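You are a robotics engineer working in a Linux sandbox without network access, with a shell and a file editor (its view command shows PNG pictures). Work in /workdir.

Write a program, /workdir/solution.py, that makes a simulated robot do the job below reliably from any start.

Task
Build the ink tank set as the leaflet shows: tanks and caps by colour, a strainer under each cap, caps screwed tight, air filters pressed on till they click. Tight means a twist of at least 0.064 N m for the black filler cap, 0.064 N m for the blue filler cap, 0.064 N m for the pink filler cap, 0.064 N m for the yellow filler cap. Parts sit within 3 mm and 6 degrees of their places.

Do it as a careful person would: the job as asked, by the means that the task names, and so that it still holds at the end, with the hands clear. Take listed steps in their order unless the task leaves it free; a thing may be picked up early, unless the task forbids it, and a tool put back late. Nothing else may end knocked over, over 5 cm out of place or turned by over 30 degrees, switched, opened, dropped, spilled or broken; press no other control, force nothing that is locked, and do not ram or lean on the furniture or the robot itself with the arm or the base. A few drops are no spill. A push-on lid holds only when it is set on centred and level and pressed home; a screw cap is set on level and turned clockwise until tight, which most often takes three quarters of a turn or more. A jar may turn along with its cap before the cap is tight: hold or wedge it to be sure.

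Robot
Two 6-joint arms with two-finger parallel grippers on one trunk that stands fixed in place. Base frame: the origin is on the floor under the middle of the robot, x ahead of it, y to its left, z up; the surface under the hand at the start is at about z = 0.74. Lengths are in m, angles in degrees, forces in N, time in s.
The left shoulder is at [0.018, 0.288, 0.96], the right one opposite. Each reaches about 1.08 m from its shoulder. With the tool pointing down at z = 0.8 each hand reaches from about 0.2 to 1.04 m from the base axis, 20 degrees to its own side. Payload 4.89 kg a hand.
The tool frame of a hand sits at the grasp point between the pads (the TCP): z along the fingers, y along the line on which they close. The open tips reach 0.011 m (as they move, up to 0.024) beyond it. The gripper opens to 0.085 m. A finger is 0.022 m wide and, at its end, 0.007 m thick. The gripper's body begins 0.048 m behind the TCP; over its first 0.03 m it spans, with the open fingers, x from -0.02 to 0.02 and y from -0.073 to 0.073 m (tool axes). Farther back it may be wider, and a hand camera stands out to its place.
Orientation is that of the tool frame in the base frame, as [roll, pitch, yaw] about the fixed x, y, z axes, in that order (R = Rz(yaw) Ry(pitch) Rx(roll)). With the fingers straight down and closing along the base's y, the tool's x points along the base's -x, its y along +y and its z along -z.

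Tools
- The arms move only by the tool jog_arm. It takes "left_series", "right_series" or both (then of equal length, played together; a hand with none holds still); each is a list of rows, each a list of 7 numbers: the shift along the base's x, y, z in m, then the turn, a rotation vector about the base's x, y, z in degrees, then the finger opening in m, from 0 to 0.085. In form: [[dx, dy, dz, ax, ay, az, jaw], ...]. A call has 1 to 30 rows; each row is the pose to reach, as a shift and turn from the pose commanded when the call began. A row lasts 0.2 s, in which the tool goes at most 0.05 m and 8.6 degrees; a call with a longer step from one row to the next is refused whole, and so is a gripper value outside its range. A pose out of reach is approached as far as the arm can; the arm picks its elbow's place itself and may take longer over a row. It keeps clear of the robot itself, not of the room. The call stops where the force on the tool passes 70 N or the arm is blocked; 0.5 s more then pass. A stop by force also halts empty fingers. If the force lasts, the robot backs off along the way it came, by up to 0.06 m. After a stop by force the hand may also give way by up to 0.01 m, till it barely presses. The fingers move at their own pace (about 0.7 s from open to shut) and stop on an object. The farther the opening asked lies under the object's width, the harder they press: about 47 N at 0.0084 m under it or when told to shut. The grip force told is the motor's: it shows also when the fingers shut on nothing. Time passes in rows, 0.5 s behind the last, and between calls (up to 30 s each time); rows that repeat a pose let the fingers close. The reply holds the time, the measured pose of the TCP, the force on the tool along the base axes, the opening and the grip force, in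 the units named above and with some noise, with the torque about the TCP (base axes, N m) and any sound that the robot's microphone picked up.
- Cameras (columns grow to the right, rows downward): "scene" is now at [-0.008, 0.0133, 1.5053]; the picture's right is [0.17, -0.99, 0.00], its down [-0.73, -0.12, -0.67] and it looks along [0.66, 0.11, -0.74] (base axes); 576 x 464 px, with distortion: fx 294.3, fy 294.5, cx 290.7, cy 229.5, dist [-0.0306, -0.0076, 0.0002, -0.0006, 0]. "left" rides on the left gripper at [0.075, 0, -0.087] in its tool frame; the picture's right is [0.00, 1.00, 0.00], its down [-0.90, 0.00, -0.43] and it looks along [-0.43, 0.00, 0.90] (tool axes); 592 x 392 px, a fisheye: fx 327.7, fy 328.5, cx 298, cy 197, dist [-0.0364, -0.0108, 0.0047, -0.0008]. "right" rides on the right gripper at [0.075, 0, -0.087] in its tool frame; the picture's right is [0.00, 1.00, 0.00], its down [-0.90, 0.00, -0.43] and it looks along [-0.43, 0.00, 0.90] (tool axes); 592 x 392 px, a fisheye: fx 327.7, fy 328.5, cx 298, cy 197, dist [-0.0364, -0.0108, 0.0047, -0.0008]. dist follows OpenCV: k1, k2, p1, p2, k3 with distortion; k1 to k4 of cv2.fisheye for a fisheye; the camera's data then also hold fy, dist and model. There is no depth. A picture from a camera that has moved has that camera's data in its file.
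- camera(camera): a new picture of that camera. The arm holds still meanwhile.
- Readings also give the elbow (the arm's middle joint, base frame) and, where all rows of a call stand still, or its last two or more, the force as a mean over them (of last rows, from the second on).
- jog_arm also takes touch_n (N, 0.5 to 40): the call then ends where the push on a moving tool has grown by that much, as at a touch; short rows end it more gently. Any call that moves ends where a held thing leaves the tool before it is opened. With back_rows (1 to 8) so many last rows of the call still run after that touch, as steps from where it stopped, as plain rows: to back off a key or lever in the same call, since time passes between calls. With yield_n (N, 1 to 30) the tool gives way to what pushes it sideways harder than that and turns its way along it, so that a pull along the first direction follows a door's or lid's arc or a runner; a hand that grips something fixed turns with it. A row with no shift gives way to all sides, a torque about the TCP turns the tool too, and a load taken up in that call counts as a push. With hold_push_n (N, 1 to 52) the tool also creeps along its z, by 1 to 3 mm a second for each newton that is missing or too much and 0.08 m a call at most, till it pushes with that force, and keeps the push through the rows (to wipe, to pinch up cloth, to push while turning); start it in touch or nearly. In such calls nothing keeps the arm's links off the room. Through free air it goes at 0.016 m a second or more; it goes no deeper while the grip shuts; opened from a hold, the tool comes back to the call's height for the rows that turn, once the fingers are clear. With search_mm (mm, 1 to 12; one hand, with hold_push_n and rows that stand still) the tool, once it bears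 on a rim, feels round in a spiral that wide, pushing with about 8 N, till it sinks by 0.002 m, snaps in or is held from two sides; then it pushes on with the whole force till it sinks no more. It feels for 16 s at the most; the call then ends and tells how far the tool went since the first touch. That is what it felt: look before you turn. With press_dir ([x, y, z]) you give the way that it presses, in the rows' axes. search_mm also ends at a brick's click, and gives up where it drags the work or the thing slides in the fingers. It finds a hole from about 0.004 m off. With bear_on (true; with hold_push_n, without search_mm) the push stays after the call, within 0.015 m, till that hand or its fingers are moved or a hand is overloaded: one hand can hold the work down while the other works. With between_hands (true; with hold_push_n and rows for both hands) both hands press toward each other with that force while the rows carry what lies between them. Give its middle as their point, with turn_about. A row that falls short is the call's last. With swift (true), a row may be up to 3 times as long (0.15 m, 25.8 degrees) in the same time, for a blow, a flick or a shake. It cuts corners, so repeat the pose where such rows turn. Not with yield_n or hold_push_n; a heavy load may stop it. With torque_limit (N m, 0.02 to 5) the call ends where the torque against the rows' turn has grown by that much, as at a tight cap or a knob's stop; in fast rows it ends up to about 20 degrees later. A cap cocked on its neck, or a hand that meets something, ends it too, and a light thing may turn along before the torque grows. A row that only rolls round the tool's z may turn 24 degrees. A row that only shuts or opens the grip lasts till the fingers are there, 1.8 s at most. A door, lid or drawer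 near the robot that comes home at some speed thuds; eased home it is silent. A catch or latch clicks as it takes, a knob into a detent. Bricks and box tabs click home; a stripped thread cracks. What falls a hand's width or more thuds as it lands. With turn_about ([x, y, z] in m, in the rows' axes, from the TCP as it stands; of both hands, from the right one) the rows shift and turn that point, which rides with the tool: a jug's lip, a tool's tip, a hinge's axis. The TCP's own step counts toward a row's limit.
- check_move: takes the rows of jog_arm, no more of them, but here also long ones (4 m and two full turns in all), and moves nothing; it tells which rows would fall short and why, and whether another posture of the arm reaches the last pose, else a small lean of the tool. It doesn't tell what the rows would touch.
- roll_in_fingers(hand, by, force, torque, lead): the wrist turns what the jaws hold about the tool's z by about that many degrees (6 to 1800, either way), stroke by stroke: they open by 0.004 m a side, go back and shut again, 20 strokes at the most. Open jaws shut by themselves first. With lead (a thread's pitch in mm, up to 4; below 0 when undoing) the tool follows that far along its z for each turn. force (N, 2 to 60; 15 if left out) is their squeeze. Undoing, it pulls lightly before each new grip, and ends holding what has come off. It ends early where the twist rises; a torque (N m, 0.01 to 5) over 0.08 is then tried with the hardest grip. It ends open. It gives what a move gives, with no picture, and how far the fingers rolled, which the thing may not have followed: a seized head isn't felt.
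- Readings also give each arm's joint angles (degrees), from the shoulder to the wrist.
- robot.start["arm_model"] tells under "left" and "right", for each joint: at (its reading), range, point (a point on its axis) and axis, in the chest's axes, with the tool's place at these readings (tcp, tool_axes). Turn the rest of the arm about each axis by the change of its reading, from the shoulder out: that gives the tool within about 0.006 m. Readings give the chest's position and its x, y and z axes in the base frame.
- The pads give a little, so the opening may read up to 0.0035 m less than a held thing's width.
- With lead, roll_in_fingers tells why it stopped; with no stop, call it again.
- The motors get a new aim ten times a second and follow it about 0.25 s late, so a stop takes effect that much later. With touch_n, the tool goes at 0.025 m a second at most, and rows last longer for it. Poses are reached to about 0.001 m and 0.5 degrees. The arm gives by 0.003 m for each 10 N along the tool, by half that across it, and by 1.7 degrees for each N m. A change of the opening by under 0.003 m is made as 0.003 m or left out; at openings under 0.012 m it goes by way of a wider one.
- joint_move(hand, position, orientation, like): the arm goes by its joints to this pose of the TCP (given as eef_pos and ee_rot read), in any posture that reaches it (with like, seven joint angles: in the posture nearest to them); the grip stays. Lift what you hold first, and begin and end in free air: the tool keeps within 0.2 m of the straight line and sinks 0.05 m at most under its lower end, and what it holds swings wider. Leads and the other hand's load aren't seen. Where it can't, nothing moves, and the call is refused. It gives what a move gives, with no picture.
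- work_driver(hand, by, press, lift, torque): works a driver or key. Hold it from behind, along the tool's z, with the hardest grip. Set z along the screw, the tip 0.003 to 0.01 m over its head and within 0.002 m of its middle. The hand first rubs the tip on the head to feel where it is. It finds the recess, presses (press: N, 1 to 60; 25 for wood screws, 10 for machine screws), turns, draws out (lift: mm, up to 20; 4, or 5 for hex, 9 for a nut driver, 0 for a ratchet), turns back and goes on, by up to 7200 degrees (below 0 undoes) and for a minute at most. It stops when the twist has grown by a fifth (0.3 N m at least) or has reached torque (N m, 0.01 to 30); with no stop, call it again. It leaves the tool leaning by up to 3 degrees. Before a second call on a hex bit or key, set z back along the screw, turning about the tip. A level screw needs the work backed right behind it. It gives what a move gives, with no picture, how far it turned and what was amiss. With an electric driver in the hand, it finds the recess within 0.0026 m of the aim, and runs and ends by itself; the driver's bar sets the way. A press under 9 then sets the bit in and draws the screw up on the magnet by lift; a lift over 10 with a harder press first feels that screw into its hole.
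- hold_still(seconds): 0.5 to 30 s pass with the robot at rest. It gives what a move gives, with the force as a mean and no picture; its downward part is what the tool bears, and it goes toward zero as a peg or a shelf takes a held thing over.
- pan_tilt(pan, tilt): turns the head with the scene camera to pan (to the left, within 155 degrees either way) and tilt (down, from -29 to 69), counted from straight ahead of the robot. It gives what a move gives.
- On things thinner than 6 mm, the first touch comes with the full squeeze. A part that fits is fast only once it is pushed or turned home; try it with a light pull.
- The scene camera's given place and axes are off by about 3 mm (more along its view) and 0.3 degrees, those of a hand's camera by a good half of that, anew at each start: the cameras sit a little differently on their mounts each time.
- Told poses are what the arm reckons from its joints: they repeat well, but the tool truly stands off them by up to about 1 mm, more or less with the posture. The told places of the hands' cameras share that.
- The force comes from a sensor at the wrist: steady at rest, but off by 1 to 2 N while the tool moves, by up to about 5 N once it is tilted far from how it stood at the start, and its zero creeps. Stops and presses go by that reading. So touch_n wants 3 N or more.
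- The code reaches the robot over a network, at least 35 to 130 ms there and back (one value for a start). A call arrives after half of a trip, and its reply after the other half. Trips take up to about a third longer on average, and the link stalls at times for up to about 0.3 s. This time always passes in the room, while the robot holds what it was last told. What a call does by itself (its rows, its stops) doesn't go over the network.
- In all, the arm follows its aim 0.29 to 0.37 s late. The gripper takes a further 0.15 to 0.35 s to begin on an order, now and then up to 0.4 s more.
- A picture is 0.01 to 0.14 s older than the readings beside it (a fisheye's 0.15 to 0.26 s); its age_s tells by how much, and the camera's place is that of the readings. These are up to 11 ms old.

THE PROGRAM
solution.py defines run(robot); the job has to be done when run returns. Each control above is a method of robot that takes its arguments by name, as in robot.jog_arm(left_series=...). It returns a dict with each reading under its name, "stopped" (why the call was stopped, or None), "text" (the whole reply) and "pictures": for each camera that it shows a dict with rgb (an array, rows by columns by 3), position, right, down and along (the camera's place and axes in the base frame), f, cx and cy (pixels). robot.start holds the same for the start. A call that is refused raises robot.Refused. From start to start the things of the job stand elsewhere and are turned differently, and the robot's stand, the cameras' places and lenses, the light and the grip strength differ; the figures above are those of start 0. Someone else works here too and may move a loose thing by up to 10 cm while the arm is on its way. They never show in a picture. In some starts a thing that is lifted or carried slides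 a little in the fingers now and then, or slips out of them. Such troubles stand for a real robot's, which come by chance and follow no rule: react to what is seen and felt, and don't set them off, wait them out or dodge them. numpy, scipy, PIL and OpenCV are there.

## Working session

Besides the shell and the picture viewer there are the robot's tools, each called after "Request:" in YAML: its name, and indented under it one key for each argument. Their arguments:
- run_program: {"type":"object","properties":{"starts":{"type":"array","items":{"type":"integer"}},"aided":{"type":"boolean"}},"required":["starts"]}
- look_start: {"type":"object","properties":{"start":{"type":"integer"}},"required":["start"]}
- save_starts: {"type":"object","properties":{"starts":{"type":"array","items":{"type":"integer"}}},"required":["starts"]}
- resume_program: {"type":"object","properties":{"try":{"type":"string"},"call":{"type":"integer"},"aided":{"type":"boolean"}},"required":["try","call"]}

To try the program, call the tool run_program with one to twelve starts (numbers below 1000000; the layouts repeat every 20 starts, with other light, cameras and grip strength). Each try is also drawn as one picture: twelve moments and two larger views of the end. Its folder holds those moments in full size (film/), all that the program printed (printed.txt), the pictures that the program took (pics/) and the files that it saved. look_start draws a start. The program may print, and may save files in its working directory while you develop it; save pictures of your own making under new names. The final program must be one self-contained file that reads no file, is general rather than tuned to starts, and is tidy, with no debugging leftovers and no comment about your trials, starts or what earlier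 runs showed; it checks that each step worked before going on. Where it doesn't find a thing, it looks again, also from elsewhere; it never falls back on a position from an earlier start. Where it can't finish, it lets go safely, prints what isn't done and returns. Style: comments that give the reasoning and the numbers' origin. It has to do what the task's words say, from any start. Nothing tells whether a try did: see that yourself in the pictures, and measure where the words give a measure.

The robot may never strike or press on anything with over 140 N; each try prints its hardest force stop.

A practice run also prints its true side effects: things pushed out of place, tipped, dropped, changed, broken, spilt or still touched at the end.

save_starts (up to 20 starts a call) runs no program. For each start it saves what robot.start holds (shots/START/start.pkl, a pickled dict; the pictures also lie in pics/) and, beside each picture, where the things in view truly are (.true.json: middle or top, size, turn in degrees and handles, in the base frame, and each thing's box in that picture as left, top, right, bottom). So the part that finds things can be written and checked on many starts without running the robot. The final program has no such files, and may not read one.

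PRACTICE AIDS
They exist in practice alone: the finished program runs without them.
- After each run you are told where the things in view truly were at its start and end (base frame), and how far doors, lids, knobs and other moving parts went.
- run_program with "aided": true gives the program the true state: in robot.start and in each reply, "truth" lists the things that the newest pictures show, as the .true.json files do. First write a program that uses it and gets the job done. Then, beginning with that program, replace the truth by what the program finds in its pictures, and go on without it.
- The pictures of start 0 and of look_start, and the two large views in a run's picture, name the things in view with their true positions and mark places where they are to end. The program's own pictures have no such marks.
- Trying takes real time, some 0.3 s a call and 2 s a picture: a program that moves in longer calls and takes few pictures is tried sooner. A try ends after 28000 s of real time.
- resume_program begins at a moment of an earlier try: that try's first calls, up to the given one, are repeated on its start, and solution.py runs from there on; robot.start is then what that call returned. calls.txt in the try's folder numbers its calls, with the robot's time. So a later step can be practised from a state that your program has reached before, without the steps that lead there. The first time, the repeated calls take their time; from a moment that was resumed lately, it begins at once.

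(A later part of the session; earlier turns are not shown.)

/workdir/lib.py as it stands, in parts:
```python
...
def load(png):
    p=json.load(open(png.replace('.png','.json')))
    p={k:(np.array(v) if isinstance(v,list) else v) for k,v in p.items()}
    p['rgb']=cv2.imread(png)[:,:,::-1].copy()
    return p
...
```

View /workdir/v/a.png

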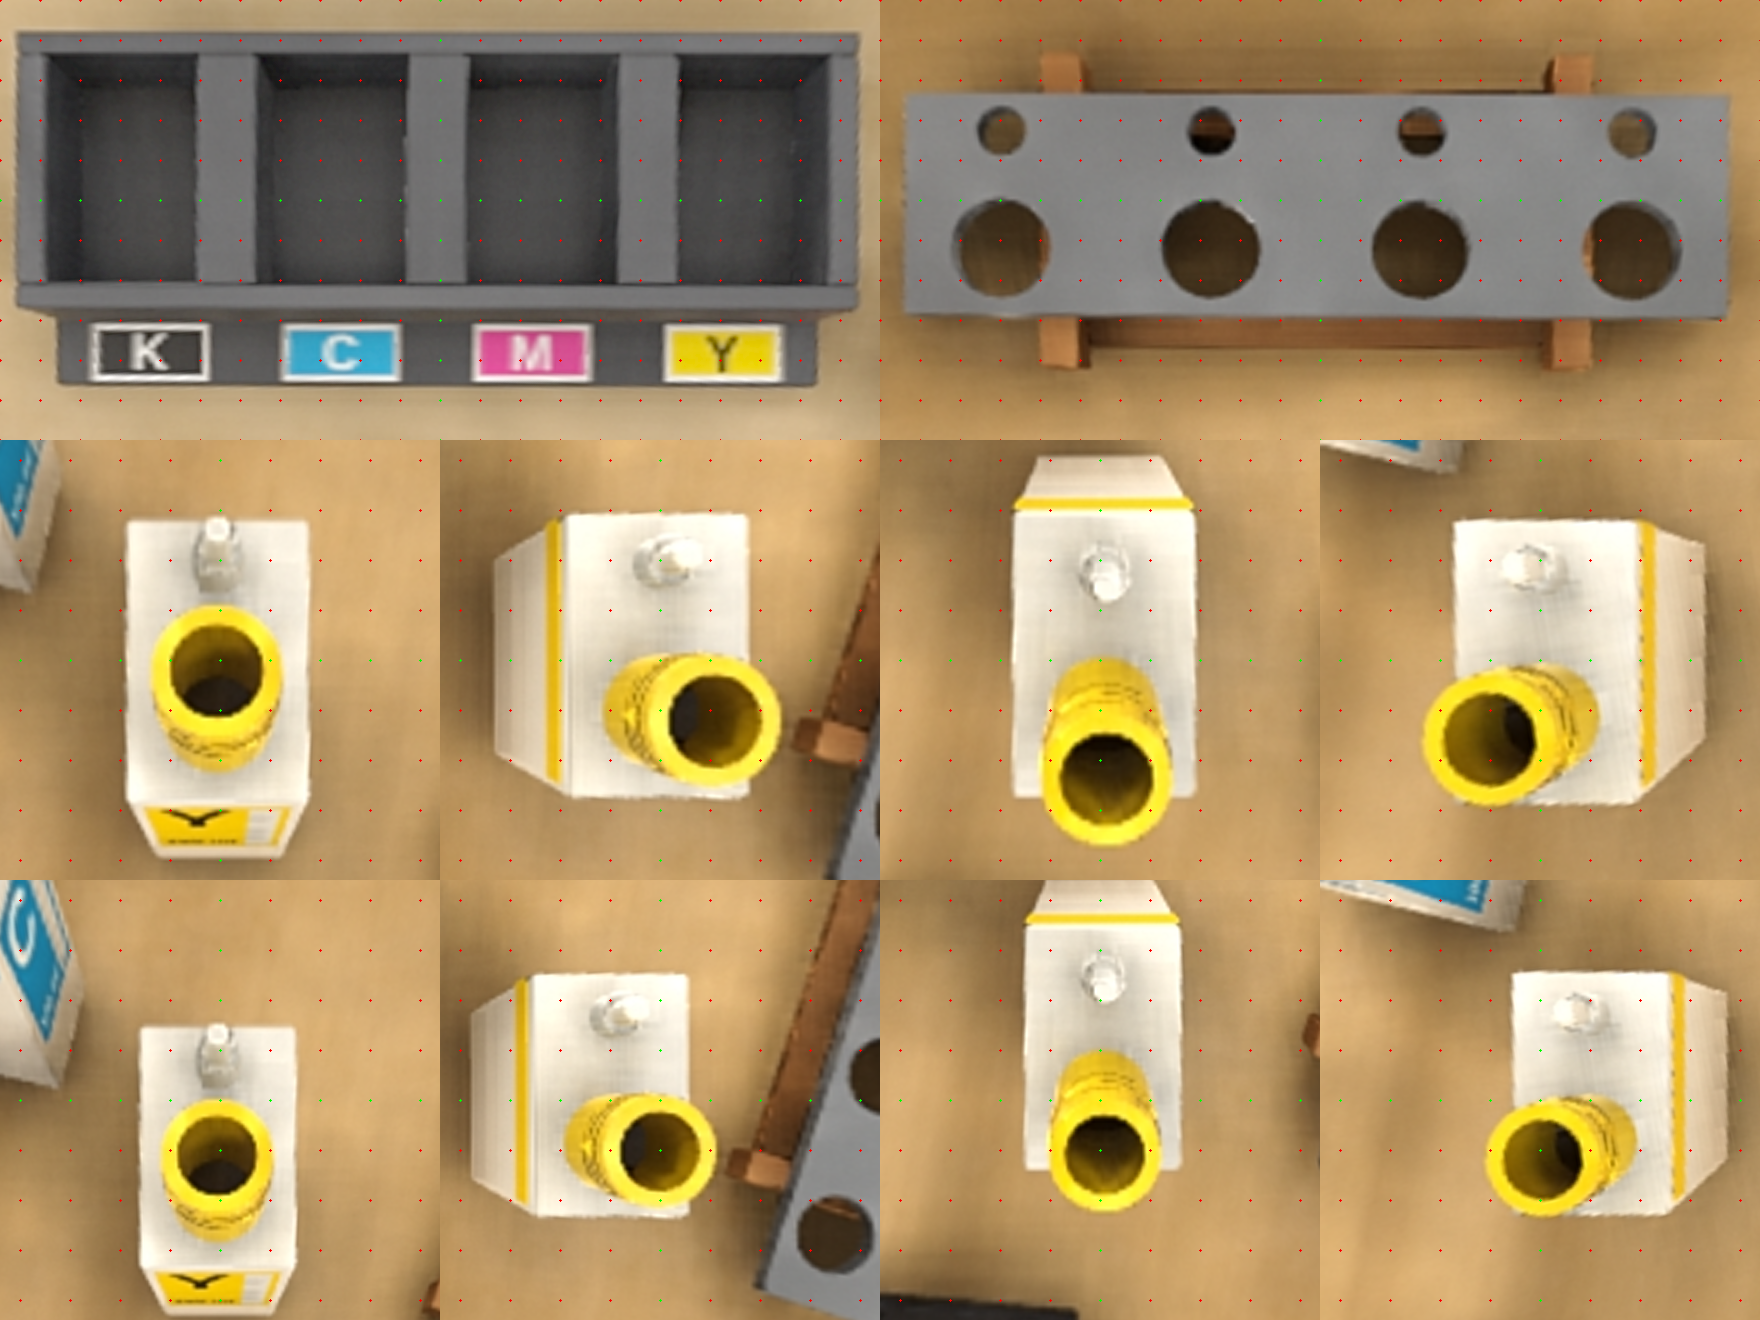

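```bash
cd /workdir; mkdir -p src; cat > src/10_geometry.py <<'E'
import itertools

import cv2
import numpy as np
from scipy import ndimage
from scipy.spatial.transform import Rotation

MM = 0.001
TABLE = 0.74          # height of the table top, from the task's description
UP = np.array([0.0, 0.0, 1.0])


# ---------------------------------------------------------------- poses (4 x 4 matrices)

def shift(x=0.0, y=0.0, z=0.0):
    pose = np.eye(4)
    pose[:3, 3] = x, y, z
    return pose


def turn(x=0.0, y=0.0, z=0.0):
    """The turn by a rotation vector in degrees."""
    pose = np.eye(4)
    pose[:3, :3] = cv2.Rodrigues(np.radians([float(x), float(y), float(z)]))[0]
    return pose


def inv(pose):
    out = np.eye(4)
    out[:3, :3] = pose[:3, :3].T
    out[:3, 3] = -pose[:3, :3].T @ pose[:3, 3]
    return out


def carry(pose, points):
    return np.asarray(points, float) @ pose[:3, :3].T + pose[:3, 3]


def nudged(pose, step):
    """The pose after a shift (mm) and a turn (degrees) along its own axes."""
    return pose @ shift(*(np.asarray(step[:3]) * MM)) @ turn(*step[3:6])


def standing(xy, yaw=0.0, z=TABLE):
    return shift(xy[0], xy[1], z) @ turn(z=yaw)


def yaw_of(pose):
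    return np.degrees(np.arctan2(pose[1, 0], pose[0, 0]))


def lean_of(pose):
    return np.degrees(np.arccos(np.clip(pose[2, 2], -1, 1)))


def turn_between(a, b):
    """The rotation vector (degrees, base axes) that takes pose a to pose b."""
    return Rotation.from_matrix(b[:3, :3] @ a[:3, :3].T).as_rotvec(degrees=True)


def wrap(angle):
    return (angle + 180.0) % 360.0 - 180.0


def norm(v):
    return np.linalg.norm(v, axis=-1)


def unit(v):
    return v / np.maximum(norm(v), 1e-12)[..., None]
E
cat > src/20_shapes.py <<'E'


# ---------------------------------------------------------------- shapes
# A part is a list of boxes, cylinders and flat marks, given in mm in the part's own frame.
# Each can tell where a ray enters it and which outline it shows to an eye. An outline is a
# set of points, each with its tangent and a direction that points out of the shape.

def line_points(a, b, outward):
    count = int(np.clip(norm(b - a) / (1.6 * MM), 3, 60))
    along = (np.arange(count)[:, None] + 0.5) / count
    return a + (b - a) * along, np.tile(unit(b - a), (count, 1)), np.tile(outward, (count, 1))


def circle_points(centre, radius):
    angle = np.linspace(0, 2 * np.pi, int(np.clip(radius / MM * 5, 20, 56)), endpoint=False)
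    radial = np.stack([np.cos(angle), np.sin(angle), 0 * angle], 1)
    return centre + radius * radial, np.cross(UP, radial), radial


def joined(pieces):
    return [np.concatenate([p[k] for p in pieces] + [np.zeros((0, 3))]) for k in range(3)]


def slab_span(origin, rays, low, high):
    rays = np.where(np.abs(rays) < 1e-12, 1e-12, rays)
    a, b = (low - origin) / rays, (high - origin) / rays
    return np.minimum(a, b), np.maximum(a, b)


class Box:
    def __init__(self, x, y, z, colour):
        self.ends = np.sort(np.array([x, y, z], float), 1).T * MM
        self.colour = colour

    def entry(self, eye, rays):
        near, far = slab_span(eye, rays, *self.ends)
        near, far = near.max(-1), far.min(-1)
        return np.where((near < far) & (near > 0), near, np.inf)

    def outline(self, eye):
        seen = [eye < self.ends[0], eye > self.ends[1]]
        pieces = []
        for (i, j), p, q in itertools.product(((0, 1), (0, 2), (1, 2)), (0, 1), (0, 1)):
            if seen[p][i] != seen[q][j]:        # between a face that is seen and one that isn't
                ends, outward = self.ends.copy(), np.zeros(3)
                ends[:, i], ends[:, j] = self.ends[p, i], self.ends[q, j]
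                outward[i], outward[j] = 2 * p - 1, 2 * q - 1
                pieces.append(line_points(*ends, outward))
        return joined(pieces)


class Cylinder:
    def __init__(self, radius, z, colour, at=(0, 0)):
        self.radius, self.z, self.colour = radius * MM, np.array(z) * MM, colour
        self.at = np.array([*at, 0]) * MM

    def entry(self, eye, rays):
        start = (eye - self.at)[:2]
        a = np.maximum((rays[..., :2] ** 2).sum(-1), 1e-12)
        b = rays[..., :2] @ start
        square = b * b - a * (start @ start - self.radius ** 2)
        root = np.sqrt(np.maximum(square, 0))
        near, far = slab_span(eye[2], rays[..., 2], *self.z)
        near, far = np.maximum(near, (-b - root) / a), np.minimum(far, (-b + root) / a)
        return np.where((square > 0) & (near < far) & (near > 0), near, np.inf)

    def outline(self, eye):
        pieces = []
        for z, side in zip(self.z, (-1, 1)):
            points, tangents, radial = circle_points(self.at + z * UP, self.radius)
            wall_seen = ((eye - points) * radial).sum(1) > 0
            keep = wall_seen != ((eye[2] - z) * side > 0)
            pieces.append((points[keep], tangents[keep], radial[keep] + side * UP))
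        away = (eye - self.at)[:2]
        if norm(away) > self.radius * 1.05:
            for side in (-1, 1):
                angle = np.arctan2(away[1], away[0]) + side * np.arccos(self.radius / norm(away))
                radial = np.array([np.cos(angle), np.sin(angle), 0])
                foot = self.at + self.radius * radial
                pieces.append(line_points(foot + self.z[0] * UP, foot + self.z[1] * UP, radial))
        return joined(pieces)


class Mark:
    """A flat disc or rectangle on a level face: a label, a dot or the mouth of a hole.
    The colour named lies inside it, or round it for a hole."""

    def __init__(self, size, z, colour, at=(0, 0), hole=False, face=1):
        self.colour, self.z, self.face = colour, z * MM, face
        centre = np.array([*at, z]) * MM
        if np.isscalar(size):
            points, tangents, outward = circle_points(centre, size * MM)
        else:
            x, y = np.diag([size[0] / 2, size[1] / 2, 0])[:2] * MM
            points, tangents, outward = joined([
                line_points(centre + u - v, centre + u + v, unit(u))
                for u, v in ((x, y), (-x, y), (y, x), (-y, x))])
        self.edge = points, tangents, -outward if hole else outward

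    def outline(self, eye):
        return self.edge if (eye[2] - self.z) * self.face > 0 else joined([])


def solids(shape):
    return [s for s in shape if not isinstance(s, Mark)]


def first_hit(shape, eye, rays):
    """For each ray the distance to the shape (inf for a miss) and the colour that it meets."""
    bodies = solids(shape)
    distances = np.stack([s.entry(eye, rays) for s in bodies])
    colours = np.array([s.colour for s in bodies])[distances.argmin(0)]
    return distances.min(0), np.where(np.isfinite(distances.min(0)), colours, "")


def tip_reach(opening):
    """How far the finger tips stand beyond the TCP: 11 mm when open, 24 mm when shut, and in
    between on the arc of the fingers' 57 mm links."""
    return min(24.0, np.sqrt(57.0 ** 2 - (opening / MM / 2 - 5.0) ** 2) - 32.0) * MM


def gripper_shape(opening):
    """Pads, links and body in the tool frame, a little oversized: they hide things."""
    half, tip = opening / MM / 2, tip_reach(opening) / MM
    shape = [Box((-24, 24), (-75, 75), (-80, -44), "hand")]
    for side in (-1, 1):
        shape.append(Box((-12.5, 12.5), (side * (half - 0.5), side * (half + 13)),
                         (tip - 40, tip + 1.5), "hand"))
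        shape.append(Box((-19, 19), (side * max(half - 12, 0), side * (half + 42)),
                         (-46, tip - 42), "hand"))
        shape.append(Box((-16, 16), (side * (half + 3), side * (half + 30)),
                         (-46, tip - 30), "hand"))
    return shape
E
cat > src/40_views.py <<'E'


# ---------------------------------------------------------------- pictures

class View:
    """One picture with its camera. `mount` is the correction of the told camera pose, and
    `tool` and `opening` say where the fingers that hide part of the picture were."""

    def __init__(self, picture, mount=None, tool=None, opening=0.085):
        self.rgb = picture["rgb"].astype(np.float32)
        self.told = np.eye(4)
        axes = np.stack([picture["right"], picture["down"], picture["along"]], 1)
        self.told[:3, :3] = Rotation.from_matrix(axes).as_matrix()
        self.told[:3, 3] = picture["position"]
        self.pose = self.told if mount is None else self.told @ mount
        self.focal = np.array([picture["f"], picture.get("fy", picture["f"])])
        self.centre = np.array([picture["cx"], picture["cy"]])
        self.dist = np.array(picture["dist"], float)
        self.fisheye = picture["model"] == "fisheye"
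        self.tool, self.opening = tool, opening

    @property
    def eye(self):
        return self.pose[:3, 3]

    def pixels(self, points, camera=None):
        x, y, z = np.moveaxis(carry(inv(self.pose if camera is None else camera), points), -1, 0)
        k = self.dist
        if self.fisheye:
            r = np.maximum(np.hypot(x, y), 1e-9)
            angle = np.minimum(np.arctan2(r, z), 1.4)
            a2 = angle * angle
            scale = angle * (1 + a2 * (k[0] + a2 * (k[1] + a2 * (k[2] + a2 * k[3])))) / r
            u, v = x * scale, y * scale
        else:
            a, b = (np.clip(c / np.maximum(z, 1e-6), -1.4, 1.4) for c in (x, y))
            r2 = a * a + b * b
            scale = 1 + r2 * (k[0] + r2 * (k[1] + r2 * k[4]))
            u = a * scale + 2 * k[2] * a * b + k[3] * (r2 + 2 * a * a)
            v = b * scale + 2 * k[3] * a * b + k[2] * (r2 + 2 * b * b)
        return np.stack([u, v], -1) * self.focal + self.centre

    def rays(self, pixels):
        matrix = np.eye(3)
        matrix[[0, 1], [0, 1]], matrix[:2, 2] = self.focal, self.centre
        undo = cv2.fisheye.undistortPoints if self.fisheye else cv2.undistortPoints
        flat = undo(np.array(pixels, float).reshape(-1, 1, 2), matrix, self.dist)[:, 0]
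        return unit(np.c_[flat, np.ones(len(flat))] @ self.pose[:3, :3].T)

    def on_level(self, pixels, z):
        rays = self.rays(pixels)
        return self.eye + rays * ((z - self.eye[2]) / np.minimum(rays[:, 2:], -1e-3))

    def sample(self, image, pixels):
        grid = np.asarray(pixels, np.float32)
        grid = grid[None] if grid.ndim == 2 else grid
        out = cv2.remap(image, grid, None, cv2.INTER_LINEAR, borderMode=cv2.BORDER_REPLICATE)
        return out[0] if np.ndim(pixels) == 2 else out

    def shows(self, points, others=()):
        """Which points are in the picture and not behind the fingers or the (shape, pose)s."""
        pixels = self.pixels(points)
        size = np.array(self.rgb.shape[1::-1])
        seen = ((pixels > 4) & (pixels < size - 5)).all(-1)
        if self.fisheye:
            seen &= norm(pixels - self.centre) < 0.98 * self.focal[0]   # its corners are black
        if self.tool is not None:
            others = [*others, (gripper_shape(self.opening), self.tool)]
        for shape, pose in others:
            eye = carry(inv(pose), self.eye)
            sight = carry(inv(pose), points) - eye
            seen &= first_hit(shape, eye, unit(sight))[0] > norm(sight) - 0.3 * MM
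        return seen


# The mix of red, green and blue in which each colour stands out above all that lies round it.
STANDS_OUT = {
    "black": (-0.45, -0.45, -0.1), "white": (-0.15, 0.15, 1.0), "label": (0.33, 0.34, 0.33),
    "grey": (-0.8, 0.0, 1.0), "yellow": (0.3, 0.6, -1.0), "pink": (0.7, -1.0, 0.3),
    "blue": (-1.0, 0.2, 0.8), "green": (-1.0, 1.0, 0.0), "orange": (1.0, -0.7, -0.5),
}


def expected_edges(view, shape, pose, others=()):
    """The outline points of a part that should show in the view: in the part's frame, in
    pixels, their outward normals in the picture, and their colour mixes."""
    eye = carry(inv(pose), view.eye)
    found = []
    for piece in shape:
        if piece.colour not in STANDS_OUT:
            continue
        points, tangents, outward = piece.outline(eye)
        across = unit(np.cross(tangents, points - eye))
        across *= np.sign((across * outward).sum(1))[:, None]
        keep = np.ones(len(points), bool)
        for side in (-1, 1):
            if isinstance(piece, Mark):
                sight = points + side * 0.8 * MM * outward - eye
                keep &= first_hit(shape, eye, unit(sight))[0] > norm(sight) - 0.3 * MM
            else:
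                sight = points + side * 0.6 * MM * across - eye
                distance, colour = first_hit(shape, eye, unit(sight))
                keep &= (colour == piece.colour) == (side < 0)
                keep &= distance > norm(sight) - (6 if side < 0 else 2) * MM
        mixes = np.tile(STANDS_OUT[piece.colour], (keep.sum(), 1))
        found.append(np.hstack([points[keep], tangents[keep], across[keep], mixes]))
    found = np.concatenate(found)
    found = found[view.shows(carry(pose, found[:, :3]), others)]
    points, tangents, across, mixes = np.split(found, 4, axis=1)
    pixels = view.pixels(carry(pose, points))
    along = view.pixels(carry(pose, points + 0.1 * MM * tangents)) - pixels
    normals = unit(along[:, ::-1] * [1, -1])
    out = view.pixels(carry(pose, points + 0.1 * MM * across)) - pixels
    return points, pixels, normals * np.sign((normals * out).sum(1))[:, None], mixes


def find_edges(view, pixels, normals, mixes, reach):
    """Along each normal, within `reach` pixels: where the colour falls off most steeply, and
    by how much (grey levels over two pixels)."""
    if not len(pixels):
        return np.zeros(0), np.zeros(0)
    steps = np.arange(-2 * reach - 3, 2 * reach + 4) / 2
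    line = pixels[:, None] + steps[:, None] * normals[:, None]
    beside = normals[:, None, ::-1] * [1, -1]
    rgb = sum(view.sample(view.rgb, line + k * beside) for k in (-1, 0, 1)) / 3
    profile = np.einsum("nsc,nc->ns", rgb, mixes)
    fall, steps = profile[:, :-4] - profile[:, 4:], steps[2:-2]
    middle = fall[:, 1:-1]
    peaks = np.where((middle >= fall[:, :-2]) & (middle >= fall[:, 2:]), middle, 0)
    best = (peaks * (1 - 0.4 * (steps[1:-1] / reach) ** 2)).argmax(1)      # the nearer the better
    rows = np.arange(len(best))
    a, b, c = (fall[rows, best + k] for k in range(3))
    fraction = np.clip((a - c) / np.minimum(2 * (a - 2 * b + c), -1e-6), -0.5, 0.5)
    return steps[best + 1] + fraction / 2, peaks[rows, best]


EDGE_CONTRAST = 10     # grey levels; wood grain and picture noise stay below this
EDGE_NOISE = 1.5       # pixels; counted generously, since neighbouring points err together


class Fit:
    """A part's pose fitted to its outline in one or more views.

    `freedom` is how far it may be from the first guess, along and about its own axes (mm and
    degrees). With `mount_freedom` the camera's mounting is fitted along with it. `score` is the
    share of the outline that was found within a pixel of its place."""

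    def __init__(self, views, shape, pose, freedom, reaches=(8, 5, 3, 2, 2), others=(),
                 mount_freedom=(0,) * 6):
        spread = np.array([*freedom, *mount_freedom], float)
        free = np.flatnonzero(spread)
        state = np.zeros(12)
        cameras = [view.pose for view in views]

        def misses(state, matches):
            moved = nudged(pose, state[:6])
            return np.concatenate([
                ((view.pixels(carry(moved, points), nudged(camera, state[6:])) - found)
                 * normals).sum(1)
                for view, camera, (points, found, normals) in zip(views, cameras, matches)])

        self.score, self.count = 0.0, 0
        for reach in reaches:
            matches, strengths = [], []
            for view in views:
                points, pixels, normals, mixes = expected_edges(
                    view, shape, nudged(pose, state[:6]), others)
                offsets, strength = find_edges(view, pixels, normals, mixes, reach)
                matches.append((points, pixels + offsets[:, None] * normals, normals))
                strengths.append(strength)
            trust = np.clip(np.concatenate(strengths) / EDGE_CONTRAST - 1, 0, 1)
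            if trust.sum() < 8:
                self.score = 0.0
                break
            miss = misses(state, matches)
            slope = np.stack([(misses(state + 0.01 * np.eye(12)[k], matches) - miss) / 0.01
                              for k in free], 1) * spread[free]
            for width in (reach, reach / 2, reach / 4, reach / 4):      # ever stricter on strays
                weight = trust / (1 + (miss / width) ** 2) ** 2 / EDGE_NOISE ** 2
                step = -np.linalg.solve(slope.T @ (slope * weight[:, None]) + np.eye(len(free)),
                                        slope.T @ (miss * weight) + state[free] / spread[free])
                state[free] += step * spread[free]
                miss = miss + slope @ step
            for view, camera in zip(views, cameras):
                view.pose = nudged(camera, state[6:])
            self.count = len(miss)
            self.score = float(np.mean((trust > 0) & (np.abs(miss) < 1.0)))
        self.pose, self.step = nudged(pose, state[:6]), state[:6]
        self.mount = nudged(np.eye(4), state[6:])
E
cat > dev.py <<'E'
import glob, json, numpy as np, cv2
for f in sorted(glob.glob('/workdir/src/*.py')): exec(compile(open(f).read(),f,'exec'))
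from lib import load
CAM=np.eye(4); _a=np.radians(25.46); CAM[:3,:3]=np.array([[0,1,0],[-np.cos(_a),0,-np.sin(_a)],[-np.sin(_a),0,np.cos(_a)]]).T; CAM[:3,3]=[0.075,0,-0.087]
def lv(png,mount=None,opening=0.085):
    v=View(load(png),mount,None,opening)
    if v.fisheye: v.tool=v.told@inv(CAM)
    return v
def draw(v,items,scale=4,crop=True,pad=14,gamma=1.0,others=()):
    im=cv2.resize((255*(np.clip(v.rgb,0,255)[:,:,::-1]/255)**gamma).astype(np.uint8),None,fx=scale,fy=scale,interpolation=cv2.INTER_CUBIC); A=[]
    for shape,pose in items:
        P,px,n,mix=expected_edges(v,shape,pose,others); o,s=find_edges(v,px,n,mix,2); A.append(px)
        for p,oo,ss in zip(px,o,s):
            cv2.circle(im,tuple(int(round(c)) for c in (p+0.5)*scale-0.5),1,(0,255,0) if abs(oo)<1 and ss>EDGE_CONTRAST else (0,0,255),-1)
    if crop and len(np.concatenate(A)):
        A=np.concatenate(A); lo=np.maximum((A.min(0)-pad)*scale,0).astype(int); hi=((A.max(0)+pad)*scale).astype(int)
        im=im[lo[1]:hi[1],lo[0]:hi[0]]
    return im
def tile(ims,out,W=1800):
    rows=[];cur=[];w=0
    for i in ims:
        if w+i.shape[1]>W and cur: rows.append(cur);cur=[];w=0
        cur.append(i[:,:W]);w+=i.shape[1]
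    rows.append(cur); H=[max(i.shape[0] for i in r) for r in rows]
    M=np.zeros((sum(H),max(sum(i.shape[1] for i in r) for r in rows),3),np.uint8);y=0
    for r,h in zip(rows,H):
        x=0
        for i in r: M[y:y+i.shape[0],x:x+i.shape[1]]=i;x+=i.shape[1]
        y+=h
    cv2.imwrite(out,M)
def P3(p): return '(%.1f %.1f %.1f) yaw %.2f lean %.2f'%(*(p[:3,3]*1000),yaw_of(p),lean_of(p))
np.set_printoptions(precision=2,suppress=True,linewidth=160)
E
cat > fitdims.py <<'E'
from dev import *
from scipy.optimize import minimize
d='runs/003_start0/pics/'
def holder(q):
    L,W,H,yl,hl,lw,lh,ly,pitch=q
    return [Box((-L/2,L/2),(-W/2,W/2),(0,H),'black'),Box((-L/2,L/2),(-yl,-W/2+1),(0,hl),'black')]+[Mark((lw,lh),hl,'label',at=(k*pitch,-ly)) for k in(-1.5,-.5,.5,1.5)]
def tank(q):
    W,L,H,ny,nr,nh,br=q
    return [Box((-W/2,W/2),(-L/2,L/2),(0,H),'white'),Cylinder(nr,(H,nh),'yellow',at=(0,ny)),Mark(br,nh,'yellow',at=(0,ny),hole=True)]
def plate(q):
    L,W,z1,y1,r1,y2,r2,pitch=q
    return [Box((-L/2,L/2),(-W/2,W/2),(12,z1),'grey')]+[Mark(r,z1,'grey',at=(k*pitch,y),hole=True) for k in(-1.5,-.5,.5,1.5) for y,r in((y1,r1),(y2,r2))]
def strainer(q):
    r,z0,z1,rb=q
    return [Cylinder(r,(z0,z1),'green'),Cylinder(6.5,(0,z0),'x')]
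def filt(q):
    r,z0,z1,r2,rd=q
    return [Cylinder(r,(z0,z1),'orange'),Cylinder(r2,(0,z0),'orange'),Mark(rd,z1,'white')]
def cap(c): return lambda q:[Cylinder(q[0],(0,q[1]),c)]
def joint(objs,Q,its=6):
    """objs: (fn,key,pose,views) ; fit dims, poses, one mount"""
    keys=list(Q); mount=np.zeros(6)
    poses=[o[2] for o in objs]; allv={id(v):v for o in objs for v in o[3]}.values()
    for it in range(its):
        reach=[7,4,3,2,2,2,2,2][it]
        def res(Q,poses,mount,ref=None):
            out=[]
            for v in allv: v.pose=nudged(v.told,mount)
            k=0
            for (fn,key,_,vs),pose in zip(objs,poses):
                for v in vs:
                    P,px,n,mix=expected_edges(v,fn(Q[key]),pose)
                    if ref is None:
                        o,s=find_edges(v,px,n,mix,reach); out.append((px,n,o,s,mix))
                    else:
                        p0,n0,_,_,m0=ref[k]; k+=1
                        if not len(p0): continue
                        D=norm(p0[:,None]-px[None])+5*norm(n0[:,None]-n[None]); j=D.argmin(1)
                        out.append(np.where(D.min(1)<0.3,((px[j]-p0)*n0).sum(1),0))
            return out if ref is None else np.concatenate(out)
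        ref=res(Q,poses,mount); o=np.concatenate([r[2] for r in ref]); s=np.concatenate([r[3] for r in ref]); e=0.003
        J=[];pri=[]
        for key in keys:
            for i in range(len(Q[key])):
                Q2=dict(Q);Q2[key]=Q[key]+e*np.eye(len(Q[key]))[i];J.append(res(Q2,poses,mount,ref)/e);pri.append(0.05)
        for k in range(len(poses)):
            for i in(0,1,5):
                p2=list(poses);p2[k]=nudged(poses[k],e*np.eye(6)[i]);J.append(res(Q,p2,mount,ref)/e);pri.append(0.05)
        for i in range(6): J.append(res(Q,poses,mount+e*np.eye(6)[i],ref)/e);pri.append(0.1)
        J=np.array(J).T; r=o.copy(); x=0
        for w in(reach,reach/2,reach/4):
            W=(s>15)/(1+(r/w)**2)**2; x=np.linalg.solve(J.T@(J*W[:,None])+np.diag(pri),J.T@(o*W)); r=o-J@x
        i=0
        for key in keys: Q[key]=Q[key]+x[i:i+len(Q[key])];i+=len(Q[key])
        for k in range(len(poses)): poses[k]=nudged(poses[k],[x[i],x[i+1],0,0,0,x[i+2]]);i+=3
        mount=mount+x[i:]
        print(it,'mad',np.median(abs(r[s>15])),mount)
    for v in allv: v.pose=nudged(v.told,mount)
    for k in keys: print(k,Q[k])
    for o,p in zip(objs,poses): print(o[1],P3(p))
    return [draw(v,[(o[0](Q[o[1]]),p)],3 if o[1] in 'hpt' else 5) for o,p in zip(objs,poses) for v in o[3]]
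if __name__=='__main__':
    V=lambda ks,h='left':[lv(d+'%03d_%s.png'%(k,h)) for k in ks]
    Q=dict(h=np.array([209,69,28,52.5,5,32,15,43,52.]),t=np.array([36,56,70,-11,11,92,8.]),p=np.array([204,55,17,-11,12,18,6,52.]))
    ims=joint([(holder,'h',standing([0.678,0.155],-84)@shift(0,0.009),V([2,5,9,11])),(tank,'t',standing([0.694,0.378],11),V([17,19,22,24])),(plate,'p',standing([0.814,0.429],-97),V([27,29,32]))],Q)
    tile([ims[0],ims[4],ims[5],ims[9]],'v/a.png')
    vs=V([36,38,43,46,48],'right')
    Q=dict(s=np.array([10,17,25,7.]),f=np.array([9,8,20,7,2.5]),k=np.array([14.5,25.]))
    ims=joint([(strainer,'s',standing(c),vs) for c in([.646,-.17],[.692,-.19],[.73,-.121])]+[(filt,'f',standing([.653,-.07]),vs),(cap('black'),'k',standing([.658,.007]),[vs[0],vs[4]])],Q)
    tile([i for i in ims if i.shape[1]<900],'v/b.png')
E
time python3 fitdims.py
```

```text
0 mad 0.21013958865092833 [-1.32  0.46  1.84  0.06  0.21  0.14]
1 mad 0.17873535631172371 [-1.53  0.57  1.19  0.07  0.29 -0.02]
2 mad 0.16602448306513218 [-1.55  0.64  0.74  0.07  0.3  -0.04]
3 mad 0.15855303328876366 [-1.55  0.66  0.43  0.06  0.3  -0.04]
4 mad 0.15787969854101835 [-1.56  0.68  0.36  0.06  0.3  -0.05]
5 mad 0.15703942414429706 [-1.57  0.73  0.09  0.06  0.3  -0.05]
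h [213.12  70.13  26.    50.67   5.96  33.1   16.    44.44  53.36]
t [ 36.11  56.4   70.39 -11.24  11.06  93.03   7.78]
p [209.05  56.42  14.46 -11.3   12.21  18.34   5.81  53.17]
h (686.7 156.3 740.0) yaw -83.95 lean 0.00
t (694.2 378.3 740.0) yaw 11.16 lean 0.00
p (814.0 429.5 740.0) yaw -97.11 lean 0.00
0 mad 0.3328972990473211 [ 1.21  1.32 -1.6  -0.28 -0.07  0.07]
1 mad 0.21467042480915527 [ 1.36  1.34 -1.59 -0.29 -0.13  0.08]
2 mad 0.21253518930982596 [ 1.35  1.36 -1.6  -0.28 -0.12  0.08]
3 mad 0.1992986046419221 [ 1.34  1.37 -1.61 -0.27 -0.12  0.07]
4 mad 0.20247578742474945 [ 1.34  1.37 -1.61 -0.27 -0.12  0.07]
5 mad 0.19490272921501883 [ 1.34  1.37 -1.61 -0.27 -0.12  0.07]
s [10.02 16.99 25.05  7.  ]
f [ 8.47  8.75 19.29  6.84  2.55]
k [14.34 24.21]
s (646.3 -171.0 740.0) yaw -0.01 lean 0.00
s (692.4 -190.3 740.0) yaw 0.01 lean 0.00
s (730.3 -122.0 740.0) yaw 0.01 lean 0.00
f (653.5 -70.5 740.0) yaw -0.00 lean 0.00
k (658.7 6.7 740.0) yaw 0.02 lean 0.00
real	0m33.887s
user	0m33.253s
sys	0m1.767s
```

```bash
cd /workdir; python3 - <<'E'
import re
s=open('fitdims.py').read()
s=s.replace("/e);pri.append(0.05)\n        for k in range(len(poses))","/e);pri.append(1e9 if (key,i) in FIX else 0.05)\n        for k in range(len(poses))")
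s=s.replace("def joint(","FIX={('h',0),('h',2),('t',5),('p',0),('t',2)}\ndef joint(")
open('fitdims.py','w').write(s)
E
python3 fitdims.py
```

```text
0 mad 0.25146882015172645 [-1.42 -0.34  2.39 -0.23  0.24  0.08]
1 mad 0.22688543788495608 [-1.52 -0.32  2.32 -0.22  0.29  0.  ]
2 mad 0.21420973661653622 [-1.57 -0.33  2.32 -0.22  0.31 -0.03]
3 mad 0.19608145358822263 [-1.6  -0.35  2.3  -0.23  0.32 -0.05]
4 mad 0.1941645940261403 [-1.62 -0.34  2.29 -0.22  0.32 -0.06]
5 mad 0.19332131015386522 [-1.6  -0.35  2.3  -0.23  0.32 -0.05]
h [209.    68.66  28.    49.62   7.89  32.5   15.65  43.55  52.35]
t [ 35.52  55.65  70.   -11.15  11.    92.     7.72]
p [204.    55.15  16.62 -11.12  11.98  17.91   5.72  52.1 ]
h (686.4 156.2 740.0) yaw -83.95 lean 0.00
t (694.2 378.3 740.0) yaw 11.16 lean 0.00
p (814.0 429.5 740.0) yaw -97.10 lean 0.00
0 mad 0.3328972990473211 [ 1.21  1.32 -1.6  -0.28 -0.07  0.07]
1 mad 0.21467042480915527 [ 1.36  1.34 -1.59 -0.29 -0.13  0.08]
2 mad 0.21253518930982596 [ 1.35  1.36 -1.6  -0.28 -0.12  0.08]
3 mad 0.1992986046419221 [ 1.34  1.37 -1.61 -0.27 -0.12  0.07]
4 mad 0.20247578742474945 [ 1.34  1.37 -1.61 -0.27 -0.12  0.07]
5 mad 0.19490272921501883 [ 1.34  1.37 -1.61 -0.27 -0.12  0.07]
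s [10.02 16.99 25.05  7.  ]
f [ 8.47  8.75 19.29  6.84  2.55]
k [14.34 24.21]
s (646.3 -171.0 740.0) yaw -0.01 lean 0.00
s (692.4 -190.3 740.0) yaw 0.01 lean 0.00
s (730.3 -122.0 740.0) yaw 0.01 lean 0.00
f (653.5 -70.5 740.0) yaw -0.00 lean 0.00
k (658.7 6.7 740.0) yaw 0.02 lean 0.00
```

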